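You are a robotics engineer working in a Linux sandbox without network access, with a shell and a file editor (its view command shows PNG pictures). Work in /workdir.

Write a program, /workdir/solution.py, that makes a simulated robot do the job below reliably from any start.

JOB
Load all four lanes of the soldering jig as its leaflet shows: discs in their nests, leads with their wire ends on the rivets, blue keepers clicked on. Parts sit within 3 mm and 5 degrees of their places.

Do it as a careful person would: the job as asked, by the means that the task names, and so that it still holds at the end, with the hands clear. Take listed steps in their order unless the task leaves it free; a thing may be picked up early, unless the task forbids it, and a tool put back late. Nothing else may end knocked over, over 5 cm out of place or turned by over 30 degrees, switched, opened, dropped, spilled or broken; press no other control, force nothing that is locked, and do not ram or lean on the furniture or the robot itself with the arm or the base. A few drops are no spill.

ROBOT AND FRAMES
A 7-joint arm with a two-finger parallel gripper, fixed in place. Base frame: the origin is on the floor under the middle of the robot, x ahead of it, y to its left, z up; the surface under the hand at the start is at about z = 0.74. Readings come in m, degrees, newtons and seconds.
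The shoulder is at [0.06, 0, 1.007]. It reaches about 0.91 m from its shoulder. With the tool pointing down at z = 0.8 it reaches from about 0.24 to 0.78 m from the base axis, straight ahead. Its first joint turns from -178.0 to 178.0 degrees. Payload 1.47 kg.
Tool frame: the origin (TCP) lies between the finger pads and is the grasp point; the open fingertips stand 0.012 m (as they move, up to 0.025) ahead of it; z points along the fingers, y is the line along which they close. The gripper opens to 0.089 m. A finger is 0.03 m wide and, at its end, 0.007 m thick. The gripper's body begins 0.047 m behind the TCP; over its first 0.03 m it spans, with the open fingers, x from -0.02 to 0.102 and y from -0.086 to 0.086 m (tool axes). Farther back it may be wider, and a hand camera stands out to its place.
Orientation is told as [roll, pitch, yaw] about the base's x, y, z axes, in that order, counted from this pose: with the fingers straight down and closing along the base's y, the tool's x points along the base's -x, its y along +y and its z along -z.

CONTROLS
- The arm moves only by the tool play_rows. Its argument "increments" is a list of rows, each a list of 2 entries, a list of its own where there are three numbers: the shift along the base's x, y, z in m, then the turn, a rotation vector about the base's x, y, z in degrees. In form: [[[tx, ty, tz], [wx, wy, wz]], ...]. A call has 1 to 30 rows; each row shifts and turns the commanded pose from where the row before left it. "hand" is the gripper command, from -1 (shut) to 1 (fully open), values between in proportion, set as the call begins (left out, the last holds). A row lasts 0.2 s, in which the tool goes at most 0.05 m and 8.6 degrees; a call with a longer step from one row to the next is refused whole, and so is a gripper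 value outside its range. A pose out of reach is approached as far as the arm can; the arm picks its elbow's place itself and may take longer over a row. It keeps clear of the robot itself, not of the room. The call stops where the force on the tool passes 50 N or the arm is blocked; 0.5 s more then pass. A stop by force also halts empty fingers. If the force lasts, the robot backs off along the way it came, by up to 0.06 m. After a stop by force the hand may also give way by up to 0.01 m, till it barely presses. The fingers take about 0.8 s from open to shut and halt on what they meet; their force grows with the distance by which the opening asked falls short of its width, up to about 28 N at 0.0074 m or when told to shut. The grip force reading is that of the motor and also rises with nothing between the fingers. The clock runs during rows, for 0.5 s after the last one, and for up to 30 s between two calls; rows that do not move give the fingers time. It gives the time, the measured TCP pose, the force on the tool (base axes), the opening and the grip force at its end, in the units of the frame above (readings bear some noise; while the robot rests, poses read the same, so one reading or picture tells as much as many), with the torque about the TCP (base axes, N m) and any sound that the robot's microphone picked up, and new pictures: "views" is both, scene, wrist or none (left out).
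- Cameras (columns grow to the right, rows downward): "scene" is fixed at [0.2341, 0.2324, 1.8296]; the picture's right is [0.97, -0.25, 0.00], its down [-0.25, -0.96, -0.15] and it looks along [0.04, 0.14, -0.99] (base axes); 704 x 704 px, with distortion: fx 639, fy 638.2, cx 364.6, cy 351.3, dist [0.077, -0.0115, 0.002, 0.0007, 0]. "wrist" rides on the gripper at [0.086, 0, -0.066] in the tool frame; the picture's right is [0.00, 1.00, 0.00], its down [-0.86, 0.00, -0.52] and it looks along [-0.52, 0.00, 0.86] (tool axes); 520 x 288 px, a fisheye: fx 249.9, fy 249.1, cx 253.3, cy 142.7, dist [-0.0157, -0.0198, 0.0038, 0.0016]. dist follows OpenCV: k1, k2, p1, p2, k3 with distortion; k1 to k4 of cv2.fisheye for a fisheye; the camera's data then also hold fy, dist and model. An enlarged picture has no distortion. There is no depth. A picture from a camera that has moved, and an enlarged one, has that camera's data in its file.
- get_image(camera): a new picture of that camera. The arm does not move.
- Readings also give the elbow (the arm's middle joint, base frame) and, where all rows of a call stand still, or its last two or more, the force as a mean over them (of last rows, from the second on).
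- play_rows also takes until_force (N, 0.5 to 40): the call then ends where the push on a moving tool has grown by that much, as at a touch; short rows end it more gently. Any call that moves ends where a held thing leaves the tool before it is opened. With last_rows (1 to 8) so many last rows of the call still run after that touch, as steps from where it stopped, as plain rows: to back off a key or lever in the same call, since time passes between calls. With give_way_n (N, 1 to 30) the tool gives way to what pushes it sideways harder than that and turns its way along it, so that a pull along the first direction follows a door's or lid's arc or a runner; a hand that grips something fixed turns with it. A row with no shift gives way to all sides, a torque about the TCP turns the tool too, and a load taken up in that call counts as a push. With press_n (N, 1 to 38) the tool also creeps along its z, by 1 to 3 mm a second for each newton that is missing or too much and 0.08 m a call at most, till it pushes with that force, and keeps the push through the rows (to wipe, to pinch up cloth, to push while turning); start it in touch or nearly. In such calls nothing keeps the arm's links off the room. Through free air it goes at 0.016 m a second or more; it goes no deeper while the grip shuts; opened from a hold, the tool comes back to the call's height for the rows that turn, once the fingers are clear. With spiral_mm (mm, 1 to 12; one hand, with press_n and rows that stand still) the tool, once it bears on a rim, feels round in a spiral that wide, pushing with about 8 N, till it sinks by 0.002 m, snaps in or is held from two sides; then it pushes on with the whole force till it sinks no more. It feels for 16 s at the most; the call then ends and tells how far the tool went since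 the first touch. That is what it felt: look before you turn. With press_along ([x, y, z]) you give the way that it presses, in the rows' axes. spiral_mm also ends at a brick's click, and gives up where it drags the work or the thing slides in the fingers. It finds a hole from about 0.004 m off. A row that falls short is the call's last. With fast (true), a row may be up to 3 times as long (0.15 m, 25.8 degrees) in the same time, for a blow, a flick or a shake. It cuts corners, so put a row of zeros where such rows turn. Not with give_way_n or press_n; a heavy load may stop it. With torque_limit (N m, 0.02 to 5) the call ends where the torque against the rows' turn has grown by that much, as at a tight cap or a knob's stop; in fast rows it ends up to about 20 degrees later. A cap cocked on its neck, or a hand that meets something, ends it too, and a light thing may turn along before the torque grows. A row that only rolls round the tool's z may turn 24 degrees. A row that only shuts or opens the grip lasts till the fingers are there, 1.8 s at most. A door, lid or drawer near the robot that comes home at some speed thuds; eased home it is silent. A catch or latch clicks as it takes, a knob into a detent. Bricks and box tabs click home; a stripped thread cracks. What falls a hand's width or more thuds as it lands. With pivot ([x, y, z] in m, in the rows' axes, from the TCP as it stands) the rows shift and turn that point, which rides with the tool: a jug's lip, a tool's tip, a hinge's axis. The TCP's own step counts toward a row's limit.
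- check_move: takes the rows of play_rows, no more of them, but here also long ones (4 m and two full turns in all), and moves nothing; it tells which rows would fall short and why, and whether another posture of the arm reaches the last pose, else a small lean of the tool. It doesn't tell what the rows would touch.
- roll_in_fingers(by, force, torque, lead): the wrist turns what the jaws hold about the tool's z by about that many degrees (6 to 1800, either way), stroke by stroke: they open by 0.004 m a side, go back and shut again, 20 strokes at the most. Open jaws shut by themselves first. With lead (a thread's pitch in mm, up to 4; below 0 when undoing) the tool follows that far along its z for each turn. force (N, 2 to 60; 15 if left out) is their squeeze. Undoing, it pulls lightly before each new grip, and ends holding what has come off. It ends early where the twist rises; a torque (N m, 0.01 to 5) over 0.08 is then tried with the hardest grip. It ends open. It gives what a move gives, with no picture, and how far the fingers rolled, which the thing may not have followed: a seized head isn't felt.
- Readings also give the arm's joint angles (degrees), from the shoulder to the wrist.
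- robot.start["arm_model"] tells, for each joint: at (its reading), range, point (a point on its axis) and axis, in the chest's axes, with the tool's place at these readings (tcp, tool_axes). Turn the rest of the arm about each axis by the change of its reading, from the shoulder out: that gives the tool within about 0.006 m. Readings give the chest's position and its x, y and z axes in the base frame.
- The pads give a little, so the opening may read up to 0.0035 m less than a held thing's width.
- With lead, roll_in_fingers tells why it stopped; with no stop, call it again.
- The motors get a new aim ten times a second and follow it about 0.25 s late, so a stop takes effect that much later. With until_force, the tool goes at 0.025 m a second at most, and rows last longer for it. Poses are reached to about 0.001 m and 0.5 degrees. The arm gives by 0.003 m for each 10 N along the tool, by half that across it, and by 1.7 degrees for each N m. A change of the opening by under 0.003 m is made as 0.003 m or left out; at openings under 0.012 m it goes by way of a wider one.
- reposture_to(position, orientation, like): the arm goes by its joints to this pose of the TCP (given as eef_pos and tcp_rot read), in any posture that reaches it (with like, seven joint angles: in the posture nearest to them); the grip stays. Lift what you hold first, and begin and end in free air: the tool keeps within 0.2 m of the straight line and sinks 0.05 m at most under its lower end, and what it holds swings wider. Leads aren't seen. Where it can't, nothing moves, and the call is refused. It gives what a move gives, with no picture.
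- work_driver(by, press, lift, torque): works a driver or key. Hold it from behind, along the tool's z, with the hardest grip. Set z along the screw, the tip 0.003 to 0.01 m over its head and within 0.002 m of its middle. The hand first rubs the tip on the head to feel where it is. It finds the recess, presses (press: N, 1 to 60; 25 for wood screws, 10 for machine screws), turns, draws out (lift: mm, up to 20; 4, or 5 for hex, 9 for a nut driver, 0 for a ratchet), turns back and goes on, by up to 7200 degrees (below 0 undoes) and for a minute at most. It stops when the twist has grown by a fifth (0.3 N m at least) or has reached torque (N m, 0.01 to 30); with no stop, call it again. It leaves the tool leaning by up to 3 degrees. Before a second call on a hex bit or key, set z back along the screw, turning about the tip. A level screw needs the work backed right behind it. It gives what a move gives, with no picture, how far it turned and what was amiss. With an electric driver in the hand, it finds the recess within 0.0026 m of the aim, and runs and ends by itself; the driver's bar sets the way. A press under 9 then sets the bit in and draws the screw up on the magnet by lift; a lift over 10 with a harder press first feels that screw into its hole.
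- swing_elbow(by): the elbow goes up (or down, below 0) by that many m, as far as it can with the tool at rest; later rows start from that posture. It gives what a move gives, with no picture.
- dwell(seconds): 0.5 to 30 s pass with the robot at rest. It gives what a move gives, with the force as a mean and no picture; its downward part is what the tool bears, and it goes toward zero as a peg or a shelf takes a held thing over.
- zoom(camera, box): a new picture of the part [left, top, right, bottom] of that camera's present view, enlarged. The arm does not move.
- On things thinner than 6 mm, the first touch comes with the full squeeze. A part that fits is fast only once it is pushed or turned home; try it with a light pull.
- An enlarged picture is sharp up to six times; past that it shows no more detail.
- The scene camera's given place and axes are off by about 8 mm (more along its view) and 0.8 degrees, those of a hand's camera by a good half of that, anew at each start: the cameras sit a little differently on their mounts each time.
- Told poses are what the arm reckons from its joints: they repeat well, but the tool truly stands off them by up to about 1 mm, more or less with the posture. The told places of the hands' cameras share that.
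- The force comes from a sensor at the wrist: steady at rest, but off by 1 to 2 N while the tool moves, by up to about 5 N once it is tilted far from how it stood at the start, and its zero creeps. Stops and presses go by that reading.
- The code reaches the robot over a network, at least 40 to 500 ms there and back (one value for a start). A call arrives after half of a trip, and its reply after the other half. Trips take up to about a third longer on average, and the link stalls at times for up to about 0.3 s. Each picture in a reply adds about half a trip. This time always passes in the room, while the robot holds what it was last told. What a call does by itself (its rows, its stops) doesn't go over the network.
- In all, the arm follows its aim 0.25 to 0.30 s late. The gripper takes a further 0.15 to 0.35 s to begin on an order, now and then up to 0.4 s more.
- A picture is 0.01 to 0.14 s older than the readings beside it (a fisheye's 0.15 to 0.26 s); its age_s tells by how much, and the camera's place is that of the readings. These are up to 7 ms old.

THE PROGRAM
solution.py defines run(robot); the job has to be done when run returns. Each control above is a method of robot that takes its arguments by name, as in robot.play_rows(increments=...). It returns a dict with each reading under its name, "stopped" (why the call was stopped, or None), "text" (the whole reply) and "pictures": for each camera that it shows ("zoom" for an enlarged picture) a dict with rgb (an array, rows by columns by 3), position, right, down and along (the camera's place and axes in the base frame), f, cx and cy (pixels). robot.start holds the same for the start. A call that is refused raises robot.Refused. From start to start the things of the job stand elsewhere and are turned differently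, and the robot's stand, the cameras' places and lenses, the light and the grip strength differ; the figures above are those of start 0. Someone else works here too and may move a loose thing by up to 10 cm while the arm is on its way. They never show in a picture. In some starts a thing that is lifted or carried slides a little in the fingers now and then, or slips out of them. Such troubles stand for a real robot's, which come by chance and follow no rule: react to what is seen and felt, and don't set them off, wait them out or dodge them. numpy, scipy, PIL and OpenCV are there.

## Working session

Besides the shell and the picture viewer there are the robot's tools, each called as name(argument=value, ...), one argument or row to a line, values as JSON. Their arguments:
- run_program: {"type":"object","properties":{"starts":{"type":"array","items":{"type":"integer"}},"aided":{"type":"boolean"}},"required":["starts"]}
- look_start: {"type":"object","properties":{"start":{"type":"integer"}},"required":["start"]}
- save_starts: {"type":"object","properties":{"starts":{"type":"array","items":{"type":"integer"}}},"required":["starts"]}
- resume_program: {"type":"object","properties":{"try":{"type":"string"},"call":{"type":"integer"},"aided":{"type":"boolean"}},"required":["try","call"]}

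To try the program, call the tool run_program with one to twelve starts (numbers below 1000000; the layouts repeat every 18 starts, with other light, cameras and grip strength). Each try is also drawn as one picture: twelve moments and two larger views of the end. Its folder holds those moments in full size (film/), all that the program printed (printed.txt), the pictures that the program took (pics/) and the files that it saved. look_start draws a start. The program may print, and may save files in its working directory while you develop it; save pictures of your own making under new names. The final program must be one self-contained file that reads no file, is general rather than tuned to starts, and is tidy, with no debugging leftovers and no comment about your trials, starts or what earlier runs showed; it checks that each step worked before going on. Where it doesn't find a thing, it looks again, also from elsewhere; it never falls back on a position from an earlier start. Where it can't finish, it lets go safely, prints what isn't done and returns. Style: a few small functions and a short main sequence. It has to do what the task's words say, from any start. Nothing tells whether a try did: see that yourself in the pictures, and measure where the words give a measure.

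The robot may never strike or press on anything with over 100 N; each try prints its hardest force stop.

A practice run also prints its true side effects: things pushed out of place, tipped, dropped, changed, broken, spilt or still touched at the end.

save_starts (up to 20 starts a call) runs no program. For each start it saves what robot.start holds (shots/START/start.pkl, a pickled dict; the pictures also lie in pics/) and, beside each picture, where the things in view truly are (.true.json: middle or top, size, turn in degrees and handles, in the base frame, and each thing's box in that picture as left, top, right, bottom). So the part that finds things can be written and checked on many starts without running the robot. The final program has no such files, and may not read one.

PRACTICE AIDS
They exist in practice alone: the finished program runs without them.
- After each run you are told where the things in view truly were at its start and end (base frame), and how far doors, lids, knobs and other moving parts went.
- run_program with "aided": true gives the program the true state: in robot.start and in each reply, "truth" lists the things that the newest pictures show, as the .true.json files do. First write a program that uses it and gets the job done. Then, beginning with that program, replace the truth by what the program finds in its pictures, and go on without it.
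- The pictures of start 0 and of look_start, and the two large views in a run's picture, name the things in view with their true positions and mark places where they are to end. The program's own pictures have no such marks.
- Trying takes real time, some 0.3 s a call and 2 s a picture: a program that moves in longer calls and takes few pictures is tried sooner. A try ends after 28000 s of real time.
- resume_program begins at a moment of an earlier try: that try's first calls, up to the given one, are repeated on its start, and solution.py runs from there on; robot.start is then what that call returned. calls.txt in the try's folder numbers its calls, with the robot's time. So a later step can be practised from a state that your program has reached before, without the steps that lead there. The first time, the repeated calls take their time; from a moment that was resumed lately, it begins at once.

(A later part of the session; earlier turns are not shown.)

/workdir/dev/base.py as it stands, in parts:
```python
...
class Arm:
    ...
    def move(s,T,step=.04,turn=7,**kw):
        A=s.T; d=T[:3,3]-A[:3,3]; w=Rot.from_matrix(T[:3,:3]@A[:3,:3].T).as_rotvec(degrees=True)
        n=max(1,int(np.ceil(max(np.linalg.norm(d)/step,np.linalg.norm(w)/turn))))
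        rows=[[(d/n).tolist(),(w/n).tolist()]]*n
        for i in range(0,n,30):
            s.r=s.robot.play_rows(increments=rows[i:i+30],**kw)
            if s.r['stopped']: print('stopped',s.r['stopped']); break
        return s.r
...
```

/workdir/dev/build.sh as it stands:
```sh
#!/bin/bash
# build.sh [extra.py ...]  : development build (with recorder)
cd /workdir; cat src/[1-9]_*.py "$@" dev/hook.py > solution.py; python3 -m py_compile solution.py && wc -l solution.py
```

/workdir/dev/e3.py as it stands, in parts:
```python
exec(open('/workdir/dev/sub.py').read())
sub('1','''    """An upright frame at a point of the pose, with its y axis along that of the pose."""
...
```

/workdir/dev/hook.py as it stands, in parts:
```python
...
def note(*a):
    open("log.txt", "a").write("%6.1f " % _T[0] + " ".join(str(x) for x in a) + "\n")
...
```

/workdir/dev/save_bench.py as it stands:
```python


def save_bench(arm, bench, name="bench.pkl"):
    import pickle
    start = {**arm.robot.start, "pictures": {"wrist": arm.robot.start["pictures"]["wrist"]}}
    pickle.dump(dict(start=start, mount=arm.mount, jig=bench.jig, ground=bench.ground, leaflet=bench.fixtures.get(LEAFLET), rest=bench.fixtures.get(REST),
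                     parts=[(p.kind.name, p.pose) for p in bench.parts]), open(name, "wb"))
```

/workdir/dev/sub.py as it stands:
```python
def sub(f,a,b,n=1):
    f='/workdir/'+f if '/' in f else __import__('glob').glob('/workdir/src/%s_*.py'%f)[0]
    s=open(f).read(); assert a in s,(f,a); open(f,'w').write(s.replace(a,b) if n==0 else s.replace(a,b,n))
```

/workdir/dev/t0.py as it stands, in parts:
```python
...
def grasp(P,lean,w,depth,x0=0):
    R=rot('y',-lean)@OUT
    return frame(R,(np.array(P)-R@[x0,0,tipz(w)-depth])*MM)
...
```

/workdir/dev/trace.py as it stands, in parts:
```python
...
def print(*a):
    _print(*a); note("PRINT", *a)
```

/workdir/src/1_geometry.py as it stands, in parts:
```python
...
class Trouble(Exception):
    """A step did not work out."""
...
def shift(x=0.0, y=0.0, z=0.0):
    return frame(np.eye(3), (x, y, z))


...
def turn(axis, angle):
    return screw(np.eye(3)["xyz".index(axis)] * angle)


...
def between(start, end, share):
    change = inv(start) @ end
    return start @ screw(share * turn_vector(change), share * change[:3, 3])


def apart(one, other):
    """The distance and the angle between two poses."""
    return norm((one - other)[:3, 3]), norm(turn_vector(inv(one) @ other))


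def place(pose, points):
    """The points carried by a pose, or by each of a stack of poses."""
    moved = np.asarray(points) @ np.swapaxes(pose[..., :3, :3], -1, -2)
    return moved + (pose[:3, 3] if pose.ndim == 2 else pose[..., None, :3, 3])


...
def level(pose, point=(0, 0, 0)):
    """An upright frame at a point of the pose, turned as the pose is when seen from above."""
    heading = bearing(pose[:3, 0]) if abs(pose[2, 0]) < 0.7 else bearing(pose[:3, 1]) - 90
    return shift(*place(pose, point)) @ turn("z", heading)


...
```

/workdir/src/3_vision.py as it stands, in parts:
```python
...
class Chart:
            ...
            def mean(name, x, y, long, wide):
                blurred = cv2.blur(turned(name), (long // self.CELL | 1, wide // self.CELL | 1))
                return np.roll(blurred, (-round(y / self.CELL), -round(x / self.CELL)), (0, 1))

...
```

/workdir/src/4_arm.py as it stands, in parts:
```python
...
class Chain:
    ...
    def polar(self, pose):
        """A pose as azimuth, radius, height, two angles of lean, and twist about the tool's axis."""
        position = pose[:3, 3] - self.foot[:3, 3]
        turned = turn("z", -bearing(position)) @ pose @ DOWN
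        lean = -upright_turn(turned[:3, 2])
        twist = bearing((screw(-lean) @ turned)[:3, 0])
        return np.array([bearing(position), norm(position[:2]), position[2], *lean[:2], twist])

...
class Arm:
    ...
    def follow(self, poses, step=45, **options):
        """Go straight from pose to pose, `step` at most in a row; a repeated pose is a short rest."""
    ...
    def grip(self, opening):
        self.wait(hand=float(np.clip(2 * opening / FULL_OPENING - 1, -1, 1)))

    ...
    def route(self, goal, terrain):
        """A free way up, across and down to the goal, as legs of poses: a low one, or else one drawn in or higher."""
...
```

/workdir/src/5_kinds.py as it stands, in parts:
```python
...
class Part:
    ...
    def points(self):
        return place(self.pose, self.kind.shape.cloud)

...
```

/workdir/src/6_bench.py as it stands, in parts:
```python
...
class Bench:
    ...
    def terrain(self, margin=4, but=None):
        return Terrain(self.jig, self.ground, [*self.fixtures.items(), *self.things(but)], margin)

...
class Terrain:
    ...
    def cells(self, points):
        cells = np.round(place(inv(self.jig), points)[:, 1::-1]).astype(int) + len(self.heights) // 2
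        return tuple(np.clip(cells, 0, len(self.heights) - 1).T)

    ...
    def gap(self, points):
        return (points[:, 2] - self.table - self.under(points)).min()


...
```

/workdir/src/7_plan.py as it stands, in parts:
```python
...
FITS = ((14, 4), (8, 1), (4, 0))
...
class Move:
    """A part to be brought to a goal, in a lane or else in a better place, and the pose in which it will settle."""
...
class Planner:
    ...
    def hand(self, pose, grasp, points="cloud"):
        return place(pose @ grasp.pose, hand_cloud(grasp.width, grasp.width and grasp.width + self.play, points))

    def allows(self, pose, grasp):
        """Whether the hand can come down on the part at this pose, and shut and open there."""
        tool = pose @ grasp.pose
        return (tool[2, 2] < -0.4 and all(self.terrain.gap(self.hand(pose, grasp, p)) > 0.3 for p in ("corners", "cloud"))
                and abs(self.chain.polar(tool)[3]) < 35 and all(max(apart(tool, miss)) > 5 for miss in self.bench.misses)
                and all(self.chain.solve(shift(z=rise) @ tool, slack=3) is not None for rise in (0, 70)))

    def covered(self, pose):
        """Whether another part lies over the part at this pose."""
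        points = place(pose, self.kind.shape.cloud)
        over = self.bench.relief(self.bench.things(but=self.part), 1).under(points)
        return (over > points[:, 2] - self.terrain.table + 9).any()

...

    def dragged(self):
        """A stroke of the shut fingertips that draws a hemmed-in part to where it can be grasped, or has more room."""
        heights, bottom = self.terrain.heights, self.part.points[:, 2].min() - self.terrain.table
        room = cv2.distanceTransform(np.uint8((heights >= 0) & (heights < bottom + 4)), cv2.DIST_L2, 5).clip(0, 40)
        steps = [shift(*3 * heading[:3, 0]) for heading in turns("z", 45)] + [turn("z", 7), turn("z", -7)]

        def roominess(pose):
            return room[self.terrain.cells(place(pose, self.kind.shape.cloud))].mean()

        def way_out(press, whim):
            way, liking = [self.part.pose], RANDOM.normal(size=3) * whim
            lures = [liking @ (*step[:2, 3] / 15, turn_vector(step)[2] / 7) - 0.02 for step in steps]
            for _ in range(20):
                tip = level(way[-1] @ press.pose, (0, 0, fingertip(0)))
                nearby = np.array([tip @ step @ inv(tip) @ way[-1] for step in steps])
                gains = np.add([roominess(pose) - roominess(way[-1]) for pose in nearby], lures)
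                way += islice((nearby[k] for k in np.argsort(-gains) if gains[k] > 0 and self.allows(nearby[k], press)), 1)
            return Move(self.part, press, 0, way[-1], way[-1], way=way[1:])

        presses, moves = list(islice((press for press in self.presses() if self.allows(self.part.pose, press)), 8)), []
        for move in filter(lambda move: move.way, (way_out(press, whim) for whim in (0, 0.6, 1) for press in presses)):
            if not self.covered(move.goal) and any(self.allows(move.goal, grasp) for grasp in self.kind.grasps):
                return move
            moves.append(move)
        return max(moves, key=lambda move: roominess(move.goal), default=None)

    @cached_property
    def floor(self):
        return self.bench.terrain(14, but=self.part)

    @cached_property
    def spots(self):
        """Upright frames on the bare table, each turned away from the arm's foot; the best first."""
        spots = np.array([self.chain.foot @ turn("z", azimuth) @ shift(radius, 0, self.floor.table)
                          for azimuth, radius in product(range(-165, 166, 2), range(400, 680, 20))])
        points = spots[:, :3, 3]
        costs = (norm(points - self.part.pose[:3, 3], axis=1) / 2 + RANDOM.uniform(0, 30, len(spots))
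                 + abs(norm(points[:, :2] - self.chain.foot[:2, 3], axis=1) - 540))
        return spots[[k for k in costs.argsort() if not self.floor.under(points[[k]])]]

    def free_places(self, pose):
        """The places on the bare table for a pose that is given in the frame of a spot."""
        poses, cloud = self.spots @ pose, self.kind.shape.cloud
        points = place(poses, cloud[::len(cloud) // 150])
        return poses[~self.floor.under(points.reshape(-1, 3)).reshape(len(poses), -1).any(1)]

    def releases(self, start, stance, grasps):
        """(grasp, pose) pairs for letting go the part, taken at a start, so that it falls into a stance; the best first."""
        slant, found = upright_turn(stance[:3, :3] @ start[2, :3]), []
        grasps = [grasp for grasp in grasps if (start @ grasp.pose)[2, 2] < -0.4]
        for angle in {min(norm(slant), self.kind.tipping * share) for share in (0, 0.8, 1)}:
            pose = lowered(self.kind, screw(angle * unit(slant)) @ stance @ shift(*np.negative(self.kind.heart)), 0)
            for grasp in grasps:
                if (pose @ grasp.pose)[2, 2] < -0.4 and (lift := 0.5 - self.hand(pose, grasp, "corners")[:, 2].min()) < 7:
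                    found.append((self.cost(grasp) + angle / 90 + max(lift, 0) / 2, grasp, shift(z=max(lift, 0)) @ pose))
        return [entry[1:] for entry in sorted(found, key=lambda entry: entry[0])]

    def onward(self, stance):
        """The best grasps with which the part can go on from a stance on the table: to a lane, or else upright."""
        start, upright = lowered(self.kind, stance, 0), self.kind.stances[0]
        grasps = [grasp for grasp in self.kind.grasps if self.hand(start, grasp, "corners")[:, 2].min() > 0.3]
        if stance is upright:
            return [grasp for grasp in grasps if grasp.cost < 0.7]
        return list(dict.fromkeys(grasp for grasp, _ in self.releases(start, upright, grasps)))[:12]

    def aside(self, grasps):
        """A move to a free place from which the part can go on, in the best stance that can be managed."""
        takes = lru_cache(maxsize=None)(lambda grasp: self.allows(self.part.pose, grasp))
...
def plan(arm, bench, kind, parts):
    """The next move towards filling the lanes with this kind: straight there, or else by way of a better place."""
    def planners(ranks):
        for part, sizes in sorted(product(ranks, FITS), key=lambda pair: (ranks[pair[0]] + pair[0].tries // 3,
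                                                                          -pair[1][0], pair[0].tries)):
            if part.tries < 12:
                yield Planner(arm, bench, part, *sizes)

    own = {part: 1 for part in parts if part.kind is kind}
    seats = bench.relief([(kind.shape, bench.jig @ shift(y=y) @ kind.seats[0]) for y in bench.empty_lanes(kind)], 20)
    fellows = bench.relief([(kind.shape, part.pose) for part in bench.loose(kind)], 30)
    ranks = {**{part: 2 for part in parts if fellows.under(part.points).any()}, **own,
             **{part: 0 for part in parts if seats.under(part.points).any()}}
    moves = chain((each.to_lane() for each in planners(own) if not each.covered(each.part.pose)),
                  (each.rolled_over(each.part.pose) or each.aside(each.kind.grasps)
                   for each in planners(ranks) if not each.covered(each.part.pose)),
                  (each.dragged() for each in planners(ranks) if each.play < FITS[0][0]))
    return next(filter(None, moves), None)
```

```bash
cd /workdir; export OMP_NUM_THREADS=1 OPENBLAS_NUM_THREADS=1; cat > /tmp/e.py <<'E'
exec(open('/workdir/dev/sub.py').read())
s=open('/workdir/src/7_plan.py').read()
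i=s.index('    def dragged('); j=s.index('    @cached_property\n    def floor')
s=s[:i]+'''    @cached_property
    def room(self):
        """For each cell of the terrain, how far it is from whatever stands higher than the part's underside."""
        heights, bottom = self.terrain.heights, self.part.points[:, 2].min() - self.terrain.table
        return cv2.distanceTransform(np.uint8((heights >= 0) & (heights < bottom + 4)), cv2.DIST_L2, 5).clip(0, 40)

    def roominess(self, pose):
        return self.room[self.terrain.cells(place(pose, self.kind.shape.cloud))].mean()

    def ways_out(self, press, twist):
        """Ever longer ways along which the part gains room, in small steps that twist it wherever they can."""
        way = [self.part.pose]
        for _ in range(20):
            pivot = level(way[-1], self.kind.shape.middle)
            nearby = [(pivot @ shift(x, y) @ turn("z", angle) @ inv(pivot) @ way[-1], abs(angle) / 8)
                      for x, y, angle in product((0, 2.5, -2.5), (0, 2.5, -2.5), {0, twist})]
            nearby.sort(key=lambda step: -self.roominess(step[0]) - step[1])
            way = way + [next((pose for pose, _ in nearby if self.allows(pose, press)), way[-1])]
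            if np.allclose(way[-1], way[-2]):
                return
            yield Move(self.part, press, 0, way[-1], way[-1], way=way[1:])

    def dragged(self):
        """A stroke of the shut fingertips that draws a hemmed-in part to where it can be grasped, or has more room."""
        steep = [grasp for grasp in self.kind.grasps if (self.part.pose @ grasp.pose)[2, 2] < -0.93]

        def promise(move):
            free = sum(self.clears(move.goal, grasp) for grasp in steep)
            return (0 if free and self.covered(move.goal) else min(free, 12)) + self.roominess(move.goal) / 10

        presses = islice((press for press in self.presses() if self.allows(self.part.pose, press)), 5)
        return max((move for pair in product(presses, (0, 6, -6)) for move in self.ways_out(*pair)), key=promise, default=None)

'''+s[j:]
s=s.replace('''    def allows(self, pose, grasp):
''','''    def clears(self, pose, grasp):
        return all(self.terrain.gap(self.hand(pose, grasp, points)) > 0.3 for points in ("corners", "cloud"))

    def allows(self, pose, grasp):
''').replace('''        return (tool[2, 2] < -0.4 and all(self.terrain.gap(self.hand(pose, grasp, p)) > 0.3 for p in ("corners", "cloud"))
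                and abs(self.chain.polar(tool)[3]) < 35 and all(max(apart(tool, miss)) > 5 for miss in self.bench.misses)
''','''        return (tool[2, 2] < -0.4 and self.clears(pose, grasp) and abs(self.chain.polar(tool)[3]) < 35
                and all(max(apart(tool, miss)) > 5 for miss in self.bench.misses)
''').replace('if each.play < FITS[0][0]','if each.play == FITS[-1][0]')
open('/workdir/src/7_plan.py','w').write(s)
E
python3 /tmp/e.py; timeout 550 python3 dev/r11.py keeper > /tmp/r11.txt; grep -v "s: LANE" /tmp/r11.txt | grep -E "drag|FAIL" | sed 's/ lift-*0//g; s/ o14//g; s/  */ /g; s/\[ /[/g; s/ w0 o0 pick//g; s/ put .0 0.//g' | cut -c1-160
```

```text
keeper 0 t90 [-59 47 18] 8s: drag6/18 c-25.3 [0 0] t88 lift11 | aside c4.5 w35 o8 pick [2 -2] put [0 -62] t0 lift3 | LANE c0.0
keeper 1 t90 [-144 91 18] 21s: drag67/0 c-14.0 [0 0] t90 lift11 | aside c0.0 w15 pick [0 0] put [0 -62] t0 | LANE c0.0
keeper 2 t90 [35 -92 18] 18s: drag52/0 c-20.7 [0 0] t89 lift11 | aside c0.0 w15 pick [1 -1] put [0 -62] t0 | LANE c0.0
keeper 3 t0 [29 -20 18] 8s: drag23/113 c-1.6 [0 0] t1 lift10 | aside c3.0 w15 o8 pick [-1 0] t0 | LANE c0.0
keeper 4 t0 [-66 32 18] 6s: drag20/84 c2.3 [0 0] t0 lift10 | aside c3.0 w15 pick [-1 0] t0 | LANE c0.0
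keeper 5 t90 [-64 95 16] 21s: drag60/23 c-20.7 [0 0] t89 lift10 | aside c0.7 w15 pick [0 -1] put [0 -62] t0 | LANE c0.0
keeper 8 t90 [-25 -43 17] 4s: drag42/119 c-24.3 [0 0] t90 lift10 | aside c4.5 w35 o8 pick [0 0] put [0 -62] t0 lift2 | LANE c0.0
keeper 9 t0 [77 -52 18] 5s: drag37/0 c-16.3 [0 0] t0 lift10 | aside c3.0 w15 o8 pick [1 0] t0 | LANE c0.0
keeper 12 t90 [-52 -56 16] 4s: drag20/107 c-25.7 [0 0] t89 lift9 | aside c4.5 w35 o8 pick [0 1] put [0 -62] t0 lift3 | LANE c0.0
keeper 13 t130 [-132 57 25] 5s: drag2/30 c-3.0 [0 0] t129 lift11 | aside c5.7 w13 o8 pick [-1 6] put [0 -45] t180 | aside c3.0 w35 pick [30 1] put [0 -38] t89 |
keeper 15 t130 [172 96 13] 5s: drag51/12 c14.8 [0 0] t129 lift-1 | aside c3.0 w13 pick [-18 -9] put [0 -30] t180 | aside c3.0 w35 pick [-15 0] put [0 -47] t89 |
keeper 16 t90 [40 18 17] 4s: drag24/113 c-1.2 [0 0] t90 lift10 | aside c3.0 w20 o4 pick [0 0] t89 | aside c5.1 w35 pick [-15 0] put [0 -47] t0 | LANE c0.0
keeper 17 t72 [84 -50 28] 5s: drag57/90 c-1.0 [0 0] t72 lift10 | aside c3.3 w20 o8 pick [-17 -11] put [1 -13] t89 | aside c0.0 w15 pick [0 0] put [0 -62] t0 | L
keeper 18 t90 [-135 -43 16] 4s: drag9/6 c-24.0 [0 0] t89 lift10 | aside c3.3 w35 o8 pick [1 0] put [0 -62] t0 lift3 | LANE c0.0
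keeper 20 t116 [-207 -54 24] 3s: drag12/0 c-1.7 [0 0] t116 lift10 | aside c3.9 w35 o4 pick [-22 29] put [0 -15] t89 | aside c0.0 w15 pick [0 0] put [0 -62] t0 |
```

```bash
cd /workdir; cat > dev/drops.py <<'E'


# ---- development: let parts fall on the way
import os as _os
_DROPS = dict(left=dict(disc=1, lead=1, keeper=2), rng=None, armed=False)
_put = put
def put(arm, bench, move):
    D = _DROPS; name = move.part.kind.name
    D["rng"] = D["rng"] or np.random.default_rng(int(abs(arm.mount[0, 3]) * 1e4))
    chance = 0.45 if move.lane else 0.05
    if D["left"][name] and D["rng"].random() < chance:
        D["left"][name] -= 1
        legs = arm.route(shift(z=20) @ move.goal @ inv(arm.hold), bench.terrain(1, but=move.part))
        if legs:
            way = sum(legs, []); way = [between(a, b, s) for a, b in zip([arm.aim] + way, way) for s in (0.5, 1)]
            k = int(D["rng"].integers(len(way) // 3, len(way)))
            arm.follow(way[:k]); arm.load = None
            arm.follow((way[k:] + way[-1:] * 3)[:3], hand=0.2)
            arm.grip(0); note("FORCED DROP", name, (inv(bench.jig) @ arm.pose)[:3, 3].astype(int))
            raise Trouble("forced drop of a " + name)
    _put(arm, bench, move)
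E
cat > dev/final_truth.py <<'E'


_run0 = run
def run(robot):
    _run0(robot)
    t = robot.get_image(camera="scene").get("truth")
    t = t["things"] if isinstance(t, dict) else t
    if t: print("tilts", {k: [x["tilt"] for x in t if x["name"].endswith(k)] for k in ("disc", "lead", "keeper")})
E
dev/build.sh dev/save_bench.py dev/trace.py dev/drops.py dev/final_truth.py
```

```text
1636 solution.py
```

run_program(
  starts=[100,101,102,103,104,105,106,107],
  aided=true,
)

```text
start 100: the program ran to its end; ended at 1789 s after 923 calls; force stops 0; side effects: none; picture: runs/023_start100/film.png
truly, at the start (base frame, m): black holder disc middle [0.611, -0.28, 0.751], turned 109.0 degrees; straight holder lead middle [0.453, 0.308, 0.766], turned -90.0 degrees; black holder disc middle [0.419, -0.223, 0.751], turned 175.0 degrees; straight holder lead middle [0.472, 0.365, 0.747], turned 85.0 degrees; black holder disc middle [0.375, -0.144, 0.751], turned 101.0 degrees; straight holder lead middle [0.453, 0.224, 0.766], turned -90.0 degrees; black holder disc middle [0.529, -0.286, 0.751], turned -112.0 degrees; straight holder lead middle [0.431, 0.13, 0.752], turned 81.0 degrees; blue keeper middle [0.426, -0.164, 0.747], turned -113.0 degrees; blue keeper middle [0.538, -0.233, 0.747], turned 7.0 degrees; blue keeper middle [0.555, -0.168, 0.747], turned -61.0 degrees; blue keeper middle [0.311, -0.249, 0.747], turned 71.0 degrees; leaflet middle [0.777, -0.029, 0.873], turned -88.0 degrees; lead rest middle [0.417, 0.245, 0.754], turned -90.0 degrees
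truly, at the end (base frame, m): black holder disc middle [0.61, -0.073, 0.773], turned -178.0 degrees; straight holder lead middle [0.449, -0.072, 0.77], turned -90.0 degrees; black holder disc middle [0.61, 0.031, 0.773], turned 178.0 degrees; straight holder lead middle [0.45, -0.02, 0.77], turned -90.0 degrees; black holder disc middle [0.61, -0.02, 0.773], turned -179.0 degrees; straight holder lead middle [0.45, 0.031, 0.77], turned -90.0 degrees; black holder disc middle [0.609, 0.083, 0.773], turned -180.0 degrees; straight holder lead middle [0.468, -0.227, 0.747], turned -119.0 degrees; blue keeper middle [0.607, -0.169, 0.75], turned 88.0 degrees; blue keeper middle [0.575, -0.219, 0.75], turned 67.0 degrees; blue keeper middle [0.555, -0.168, 0.747], turned -61.0 degrees; blue keeper middle [0.311, -0.249, 0.747], turned 71.0 degrees; leaflet middle [0.777, -0.029, 0.873], turned -88.0 degrees; lead rest middle [0.417, 0.245, 0.754], turned -90.0 degrees
Setback: forced drop of a disc.
Setback: forced drop of a lead.
Setback: the lead cannot be taken.
Setback: the lead cannot be taken.
Setback: the lead cannot be taken.
Setback: the lead cannot be taken.
Setback: the lead cannot be taken.
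Setback: the lead cannot be taken.
Setback: the lead cannot be taken.
Not loaded: 1 lead(s), 4 keeper(s).
tilts {'disc': [0, 0, 0, 0], 'lead': [0, 0, 0, 2], 'keeper': [0, 0, 90, 90]}
sim 1788 cpu 506 calls 924 pics 166

start 101: the program ran to its end; ended at 1361 s after 713 calls; force stops 0; side effects: none; picture: runs/023_start101/film.png
truly, at the start (base frame, m): black holder disc middle [0.603, 0.407, 0.751], turned 5.0 degrees; straight holder lead middle [0.134, 0.676, 0.766], turned -64.0 degrees; black holder disc middle [0.644, 0.361, 0.751], turned 116.0 degrees; straight holder lead middle [0.153, 0.638, 0.766], turned -64.0 degrees; black holder disc middle [0.47, 0.227, 0.751], turned 119.0 degrees; straight holder lead middle [0.172, 0.601, 0.766], turned -64.0 degrees; black holder disc middle [0.456, 0.562, 0.751], turned -48.0 degrees; straight holder lead middle [0.284, 0.508, 0.757], turned -39.0 degrees; blue keeper middle [0.433, 0.289, 0.747], turned -143.0 degrees; blue keeper middle [0.378, 0.223, 0.747], turned 24.0 degrees; blue keeper middle [0.399, 0.137, 0.747], turned -168.0 degrees; blue keeper middle [0.499, 0.324, 0.747], turned -87.0 degrees; lead rest middle [0.131, 0.604, 0.754], turned -64.0 degrees
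truly, at the end (base frame, m): black holder disc middle [0.374, 0.562, 0.773], turned -135.0 degrees; straight holder lead middle [0.369, 0.337, 0.77], turned -45.0 degrees; black holder disc middle [0.447, 0.488, 0.773], turned -133.0 degrees; straight holder lead middle [0.296, 0.411, 0.77], turned -45.0 degrees; black holder disc middle [0.409, 0.524, 0.773], turned -136.0 degrees; straight holder lead middle [0.333, 0.375, 0.77], turned -45.0 degrees; black holder disc middle [0.483, 0.451, 0.773], turned -135.0 degrees; straight holder lead middle [0.259, 0.448, 0.77], turned -45.0 degrees; blue keeper middle [0.384, 0.425, 0.785], turned 135.0 degrees; blue keeper middle [0.347, 0.462, 0.785], turned 135.0 degrees; blue keeper middle [0.31, 0.499, 0.785], turned 135.0 degrees; blue keeper middle [0.421, 0.388, 0.785], turned 135.0 degrees
Setback: forced drop of a disc.
Setback: the disc is not where it seemed to be.
Setback: forced drop of a lead.
Setback: forced drop of a keeper.
Setback: forced drop of a keeper.
All four lanes are loaded.
tilts {'disc': [0, 0, 0, 0], 'lead': [0, 0, 0, 0], 'keeper': [0, 0, 0, 0]}
sim 1351 cpu 430 calls 714 pics 136

start 102: the program ran to its end; ended at 1088 s after 614 calls; force stops 0; side effects: none; picture: runs/023_start102/film.png
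truly, at the start (base frame, m): black holder disc middle [0.325, -0.307, 0.751], turned -90.0 degrees; straight holder lead middle [0.465, 0.245, 0.766], turned -81.0 degrees; black holder disc middle [0.597, -0.246, 0.751], turned -82.0 degrees; straight holder lead middle [0.471, 0.203, 0.766], turned -81.0 degrees; black holder disc middle [0.387, -0.353, 0.751], turned -149.0 degrees; straight holder lead middle [0.477, 0.162, 0.766], turned -81.0 degrees; black holder disc middle [0.538, -0.356, 0.751], turned -75.0 degrees; straight holder lead middle [0.481, 0.067, 0.749], turned 106.0 degrees; blue keeper middle [0.542, -0.294, 0.747], turned 21.0 degrees; blue keeper middle [0.658, -0.087, 0.747], turned 96.0 degrees; blue keeper middle [0.39, -0.243, 0.747], turned 11.0 degrees; blue keeper middle [0.648, -0.276, 0.747], turned 14.0 degrees; lead rest middle [0.439, 0.177, 0.754], turned -81.0 degrees
truly, at the end (base frame, m): black holder disc middle [0.61, -0.069, 0.773], turned 178.0 degrees; straight holder lead middle [0.45, -0.069, 0.77], turned -90.0 degrees; black holder disc middle [0.611, -0.016, 0.773], turned 178.0 degrees; straight holder lead middle [0.449, -0.173, 0.77], turned -90.0 degrees; black holder disc middle [0.61, -0.121, 0.773], turned 180.0 degrees; straight holder lead middle [0.449, -0.121, 0.77], turned -90.0 degrees; black holder disc middle [0.609, -0.173, 0.773], turned 178.0 degrees; straight holder lead middle [0.45, -0.017, 0.77], turned -90.0 degrees; blue keeper middle [0.522, -0.069, 0.785], turned 90.0 degrees; blue keeper middle [0.522, -0.173, 0.785], turned 90.0 degrees; blue keeper middle [0.522, -0.121, 0.785], turned 90.0 degrees; blue keeper middle [0.522, -0.017, 0.785], turned 90.0 degrees
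Setback: forced drop of a disc.
Setback: forced drop of a lead.
All four lanes are loaded.
tilts {'disc': [0, 0, 0, 0], 'lead': [0, 0, 0, 0], 'keeper': [0, 0, 0, 0]}
sim 1077 cpu 293 calls 615 pics 113

start 103: the program ran to its end; ended at 1499 s after 700 calls; force stops 0; side effects: none; picture: runs/023_start103/film.png
truly, at the start (base frame, m): black holder disc middle [0.617, -0.179, 0.751], turned -53.0 degrees; straight holder lead middle [0.457, 0.258, 0.766], turned -90.0 degrees; black holder disc middle [0.612, -0.243, 0.751], turned -137.0 degrees; straight holder lead middle [0.436, 0.317, 0.747], turned 90.0 degrees; black holder disc middle [0.499, -0.21, 0.751], turned -20.0 degrees; straight holder lead middle [0.456, 0.174, 0.766], turned -90.0 degrees; black holder disc middle [0.525, -0.267, 0.751], turned -108.0 degrees; straight holder lead middle [0.435, -0.012, 0.755], turned 156.0 degrees; blue keeper middle [0.306, -0.254, 0.747], turned 163.0 degrees; blue keeper middle [0.305, -0.333, 0.747], turned 153.0 degrees; blue keeper middle [0.372, -0.287, 0.747], turned -15.0 degrees; blue keeper middle [0.628, -0.31, 0.747], turned -150.0 degrees
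truly, at the end (base frame, m): black holder disc middle [0.611, -0.07, 0.773], turned -180.0 degrees; straight holder lead middle [0.45, -0.123, 0.77], turned -90.0 degrees; black holder disc middle [0.611, -0.123, 0.773], turned -180.0 degrees; straight holder lead middle [0.45, -0.07, 0.77], turned -90.0 degrees; black holder disc middle [0.61, -0.019, 0.773], turned -180.0 degrees; straight holder lead middle [0.45, 0.034, 0.77], turned -90.0 degrees; black holder disc middle [0.611, 0.033, 0.773], turned -180.0 degrees; straight holder lead middle [0.45, -0.019, 0.77], turned -90.0 degrees; blue keeper middle [0.522, -0.123, 0.785], turned 90.0 degrees; blue keeper middle [0.522, -0.071, 0.785], turned 90.0 degrees; blue keeper middle [0.522, 0.033, 0.785], turned 90.0 degrees; blue keeper middle [0.522, -0.019, 0.785], turned 90.0 degrees
Setback: forced drop of a disc.
Setback: forced drop of a lead.
Setback: forced drop of a keeper.
Setback: forced drop of a keeper.
All four lanes are loaded.
tilts {'disc': [0, 0, 0, 0], 'lead': [0, 0, 0, 0], 'keeper': [0, 0, 0, 0]}
sim 1488 cpu 380 calls 701 pics 129

start 104: the program ran to its end; ended at 1306 s after 673 calls; force stops 0; side effects: none; picture: runs/023_start104/film.png
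truly, at the start (base frame, m): black holder disc middle [0.399, 0.057, 0.751], turned 65.0 degrees; straight holder lead middle [0.147, 0.57, 0.766], turned -44.0 degrees; black holder disc middle [0.724, 0.376, 0.751], turned -5.0 degrees; straight holder lead middle [0.106, 0.654, 0.747], turned -48.0 degrees; black holder disc middle [0.615, 0.407, 0.751], turned 108.0 degrees; straight holder lead middle [0.208, 0.512, 0.766], turned -44.0 degrees; black holder disc middle [0.531, 0.291, 0.751], turned 19.0 degrees; straight holder lead middle [0.238, 0.482, 0.766], turned -44.0 degrees; blue keeper middle [0.367, 0.107, 0.747], turned 100.0 degrees; blue keeper middle [0.414, 0.202, 0.747], turned 146.0 degrees; blue keeper middle [0.611, 0.252, 0.747], turned -157.0 degrees; blue keeper middle [0.476, 0.246, 0.747], turned -46.0 degrees; lead rest middle [0.168, 0.501, 0.754], turned -44.0 degrees; yellow tray middle [-0.095, 0.661, 0.755], turned -45.0 degrees
truly, at the end (base frame, m): black holder disc middle [0.409, 0.526, 0.773], turned -135.0 degrees; straight holder lead middle [0.369, 0.338, 0.77], turned -45.0 degrees; black holder disc middle [0.482, 0.452, 0.773], turned -135.0 degrees; straight holder lead middle [0.295, 0.412, 0.77], turned -45.0 degrees; black holder disc middle [0.519, 0.416, 0.773], turned -135.0 degrees; straight holder lead middle [0.405, 0.302, 0.77], turned -45.0 degrees; black holder disc middle [0.446, 0.489, 0.773], turned -135.0 degrees; straight holder lead middle [0.331, 0.375, 0.77], turned -45.0 degrees; blue keeper middle [0.346, 0.463, 0.785], turned 135.0 degrees; blue keeper middle [0.456, 0.353, 0.785], turned 135.0 degrees; blue keeper middle [0.383, 0.426, 0.785], turned 136.0 degrees; blue keeper middle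 [0.419, 0.39, 0.785], turned -45.0 degrees
Setback: forced drop of a disc.
Setback: the fingers did not shut squarely on the keeper.
Setback: forced drop of a keeper.
Setback: forced drop of a keeper.
All four lanes are loaded.
tilts {'disc': [0, 0, 0, 0], 'lead': [0, 0, 0, 0], 'keeper': [0, 0, 0, 0]}
sim 1296 cpu 357 calls 674 pics 125

start 105: the program ran to its end; ended at 1258 s after 592 calls; force stops 0; side effects: none; picture: runs/023_start105/film.png
truly, at the start (base frame, m): black holder disc middle [0.721, 0.238, 0.751], turned 10.0 degrees; straight holder lead middle [0.294, 0.506, 0.766], turned -44.0 degrees; black holder disc middle [0.514, 0.064, 0.751], turned -45.0 degrees; straight holder lead middle [0.237, 0.552, 0.747], turned 142.0 degrees; black holder disc middle [0.621, 0.153, 0.751], turned -16.0 degrees; straight holder lead middle [0.355, 0.448, 0.766], turned -44.0 degrees; black holder disc middle [0.591, 0.054, 0.751], turned 119.0 degrees; straight holder lead middle [0.444, 0.433, 0.753], turned 150.0 degrees; blue keeper middle [0.752, 0.332, 0.747], turned -58.0 degrees; blue keeper middle [0.791, 0.253, 0.747], turned -49.0 degrees; blue keeper middle [0.701, 0.155, 0.747], turned -97.0 degrees; blue keeper middle [0.794, 0.166, 0.747], turned 161.0 degrees; lead rest middle [0.315, 0.437, 0.754], turned -44.0 degrees
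truly, at the end (base frame, m): black holder disc middle [0.587, 0.418, 0.773], turned -135.0 degrees; straight holder lead middle [0.547, 0.231, 0.77], turned -45.0 degrees; black holder disc middle [0.661, 0.344, 0.773], turned -135.0 degrees; straight holder lead middle [0.509, 0.267, 0.77], turned -45.0 degrees; black holder disc middle [0.624, 0.381, 0.773], turned -135.0 degrees; straight holder lead middle [0.473, 0.305, 0.77], turned -45.0 degrees; black holder disc middle [0.55, 0.454, 0.773], turned -135.0 degrees; straight holder lead middle [0.436, 0.341, 0.77], turned -45.0 degrees; blue keeper middle [0.598, 0.282, 0.785], turned 135.0 degrees; blue keeper middle [0.487, 0.392, 0.785], turned 135.0 degrees; blue keeper middle [0.524, 0.356, 0.785], turned 135.0 degrees; blue keeper middle [0.561, 0.319, 0.785], turned 135.0 degrees
Setback: forced drop of a lead.
Setback: forced drop of a keeper.
Setback: forced drop of a keeper.
All four lanes are loaded.
tilts {'disc': [0, 0, 0, 0], 'lead': [0, 0, 0, 0], 'keeper': [0, 0, 0, 0]}
sim 1246 cpu 335 calls 593 pics 117

start 106: the program ran to its end; ended at 1159 s after 607 calls; force stops 0; side effects: none; picture: runs/023_start106/film.png
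truly, at the start (base frame, m): black holder disc middle [0.491, 0.281, 0.751], turned 129.0 degrees; straight holder lead middle [0.138, 0.573, 0.766], turned -45.0 degrees; black holder disc middle [0.464, 0.233, 0.751], turned -179.0 degrees; straight holder lead middle [0.167, 0.544, 0.766], turned -45.0 degrees; black holder disc middle [0.697, 0.368, 0.751], turned -69.0 degrees; straight holder lead middle [0.197, 0.514, 0.766], turned -45.0 degrees; black holder disc middle [0.578, 0.33, 0.751], turned 170.0 degrees; straight holder lead middle [0.327, 0.504, 0.754], turned 124.0 degrees; blue keeper middle [0.475, 0.129, 0.747], turned 61.0 degrees; blue keeper middle [0.405, 0.085, 0.747], turned -4.0 degrees; blue keeper middle [0.399, 0.171, 0.747], turned 16.0 degrees; blue keeper middle [0.603, 0.245, 0.747], turned -106.0 degrees; leaflet middle [0.567, 0.658, 0.873], turned -48.0 degrees; lead rest middle [0.157, 0.504, 0.754], turned -45.0 degrees
truly, at the end (base frame, m): black holder disc middle [0.518, 0.415, 0.773], turned -135.0 degrees; straight holder lead middle [0.138, 0.573, 0.766], turned -45.0 degrees; black holder disc middle [0.408, 0.525, 0.773], turned -135.0 degrees; straight holder lead middle [0.167, 0.544, 0.766], turned -45.0 degrees; black holder disc middle [0.545, 0.247, 0.751], turned -155.0 degrees; straight holder lead middle [0.197, 0.514, 0.766], turned -45.0 degrees; black holder disc middle [0.445, 0.488, 0.773], turned -136.0 degrees; straight holder lead middle [0.327, 0.504, 0.754], turned 125.0 degrees; blue keeper middle [0.475, 0.129, 0.747], turned 61.0 degrees; blue keeper middle [0.405, 0.085, 0.747], turned -4.0 degrees; blue keeper middle [0.399, 0.171, 0.747], turned 16.0 degrees; blue keeper middle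 [0.585, 0.181, 0.75], turned 109.0 degrees; leaflet middle [0.567, 0.658, 0.873], turned -48.0 degrees
Setback: forced drop of a disc.
Setback: the fingers did not shut squarely on the disc.
Setback: the disc is not where it seemed to be.
Setback: the disc cannot be taken.
Setback: the disc cannot be taken.
Setback: the disc cannot be taken.
Setback: the disc cannot be taken.
Setback: the disc cannot be taken.
Setback: the disc cannot be taken.
Setback: the disc cannot be taken.
Not loaded: 1 disc(s), 4 lead(s), 4 keeper(s).
tilts {'disc': [0, 0, 0, 0], 'lead': [0, 0, 0, 7], 'keeper': [90, 90, 90, 0]}
sim 1159 cpu 273 calls 608 pics 118

start 107: the program ran to its end; ended at 1070 s after 606 calls; force stops 0; side effects: none; picture: runs/023_start107/film.png
truly, at the start (base frame, m): black holder disc middle [0.561, 0.232, 0.751], turned -65.0 degrees; straight holder lead middle [0.131, 0.743, 0.747], turned -58.0 degrees; black holder disc middle [0.495, 0.351, 0.751], turned 150.0 degrees; straight holder lead middle [0.195, 0.632, 0.766], turned -43.0 degrees; black holder disc middle [0.413, 0.257, 0.751], turned -120.0 degrees; straight holder lead middle [0.226, 0.603, 0.766], turned -43.0 degrees; black holder disc middle [0.604, 0.307, 0.751], turned 53.0 degrees; straight holder lead middle [0.257, 0.575, 0.766], turned -43.0 degrees; blue keeper middle [0.417, 0.169, 0.747], turned 10.0 degrees; blue keeper middle [0.6, 0.382, 0.747], turned 87.0 degrees; blue keeper middle [0.486, 0.24, 0.747], turned 56.0 degrees; blue keeper middle [0.47, 0.155, 0.747], turned -127.0 degrees; lead rest middle [0.187, 0.592, 0.754], turned -43.0 degrees
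truly, at the end (base frame, m): black holder disc middle [0.554, 0.521, 0.773], turned -135.0 degrees; straight holder lead middle [0.44, 0.408, 0.77], turned -45.0 degrees; black holder disc middle [0.517, 0.558, 0.773], turned -135.0 degrees; straight holder lead middle [0.367, 0.482, 0.77], turned -45.0 degrees; black holder disc middle [0.481, 0.595, 0.773], turned -135.0 degrees; straight holder lead middle [0.33, 0.519, 0.77], turned -45.0 degrees; black holder disc middle [0.443, 0.632, 0.773], turned -135.0 degrees; straight holder lead middle [0.403, 0.445, 0.77], turned -45.0 degrees; blue keeper middle [0.455, 0.496, 0.785], turned 135.0 degrees; blue keeper middle [0.418, 0.532, 0.785], turned 135.0 degrees; blue keeper middle [0.491, 0.459, 0.785], turned 135.0 degrees; blue keeper middle [0.381, 0.569, 0.785], turned 135.0 degrees
Setback: the disc slipped out of the fingers.
Setback: the lead does not sit in its place.
Setback: forced drop of a lead.
Setback: the keeper slipped out of the fingers.
Setback: forced drop of a keeper.
All four lanes are loaded.
tilts {'disc': [0, 0, 0, 0], 'lead': [0, 0, 0, 0], 'keeper': [0, 0, 0, 0]}
sim 1058 cpu 312 calls 607 pics 125
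```

```bash
cd /workdir; wc -l src/*.py; ls runs | tail -20; cat dev/build.sh; cat dev/log.sh; cat dev/ctx.sh
```

```text
  180 src/1_geometry.py
   90 src/2_things.py
  242 src/3_vision.py
  189 src/4_arm.py
  178 src/5_kinds.py
  265 src/6_bench.py
  199 src/7_plan.py
  194 src/8_main.py
 1537 total
020_start54
020_start55
020_start59
020_start61
020_start62
020_start63
020_start67
020_start69
021_start0
021_start13
022_start0
022_start13
023_start100
023_start101
023_start102
023_start103
023_start104
023_start105
023_start106
023_start107
#!/bin/bash
# build.sh [extra.py ...]  : development build (with recorder)
cd /workdir; cat src/[1-9]_*.py "$@" dev/hook.py > solution.py; python3 -m py_compile solution.py && wc -l solution.py
#!/bin/bash
# log.sh run from to [grep -v pattern]
awk -v a=$2 -v b=$3 '$1>=a && $1<=b' /workdir/runs/$1/log.txt | grep -Ev "${4:- jig | hold }" | sed 's/\. / /g; s/\.\]/]/g; s/-0 /0 /g; s/  */ /g; s/\[ /[/g; s/ \]/]/g; s/stopped in row/row/; s/: the force on the tool / F /; s/play_rows//; s/ None$//; s/PRINT Trying again://; s/.until_force.: /uf/' | cut -c1-135
#!/bin/bash
# ctx.sh run pattern before [exclude]
grep -Ev "${4:- jig | hold | stock }" /workdir/runs/$1/log.txt | grep -B$3 -E "$2" | sed 's/\. / /g; s/\.\]/]/g; s/-0 /0 /g; s/  */ /g; s/\[ /[/g; s/ \]/]/g; s/stopped in row/row/; s/: the force on the tool / F /; s/play_rows//; s/ None$//; s/PRINT Setback:/!!/; s/.until_force.: /uf/' | cut -c1-140
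```

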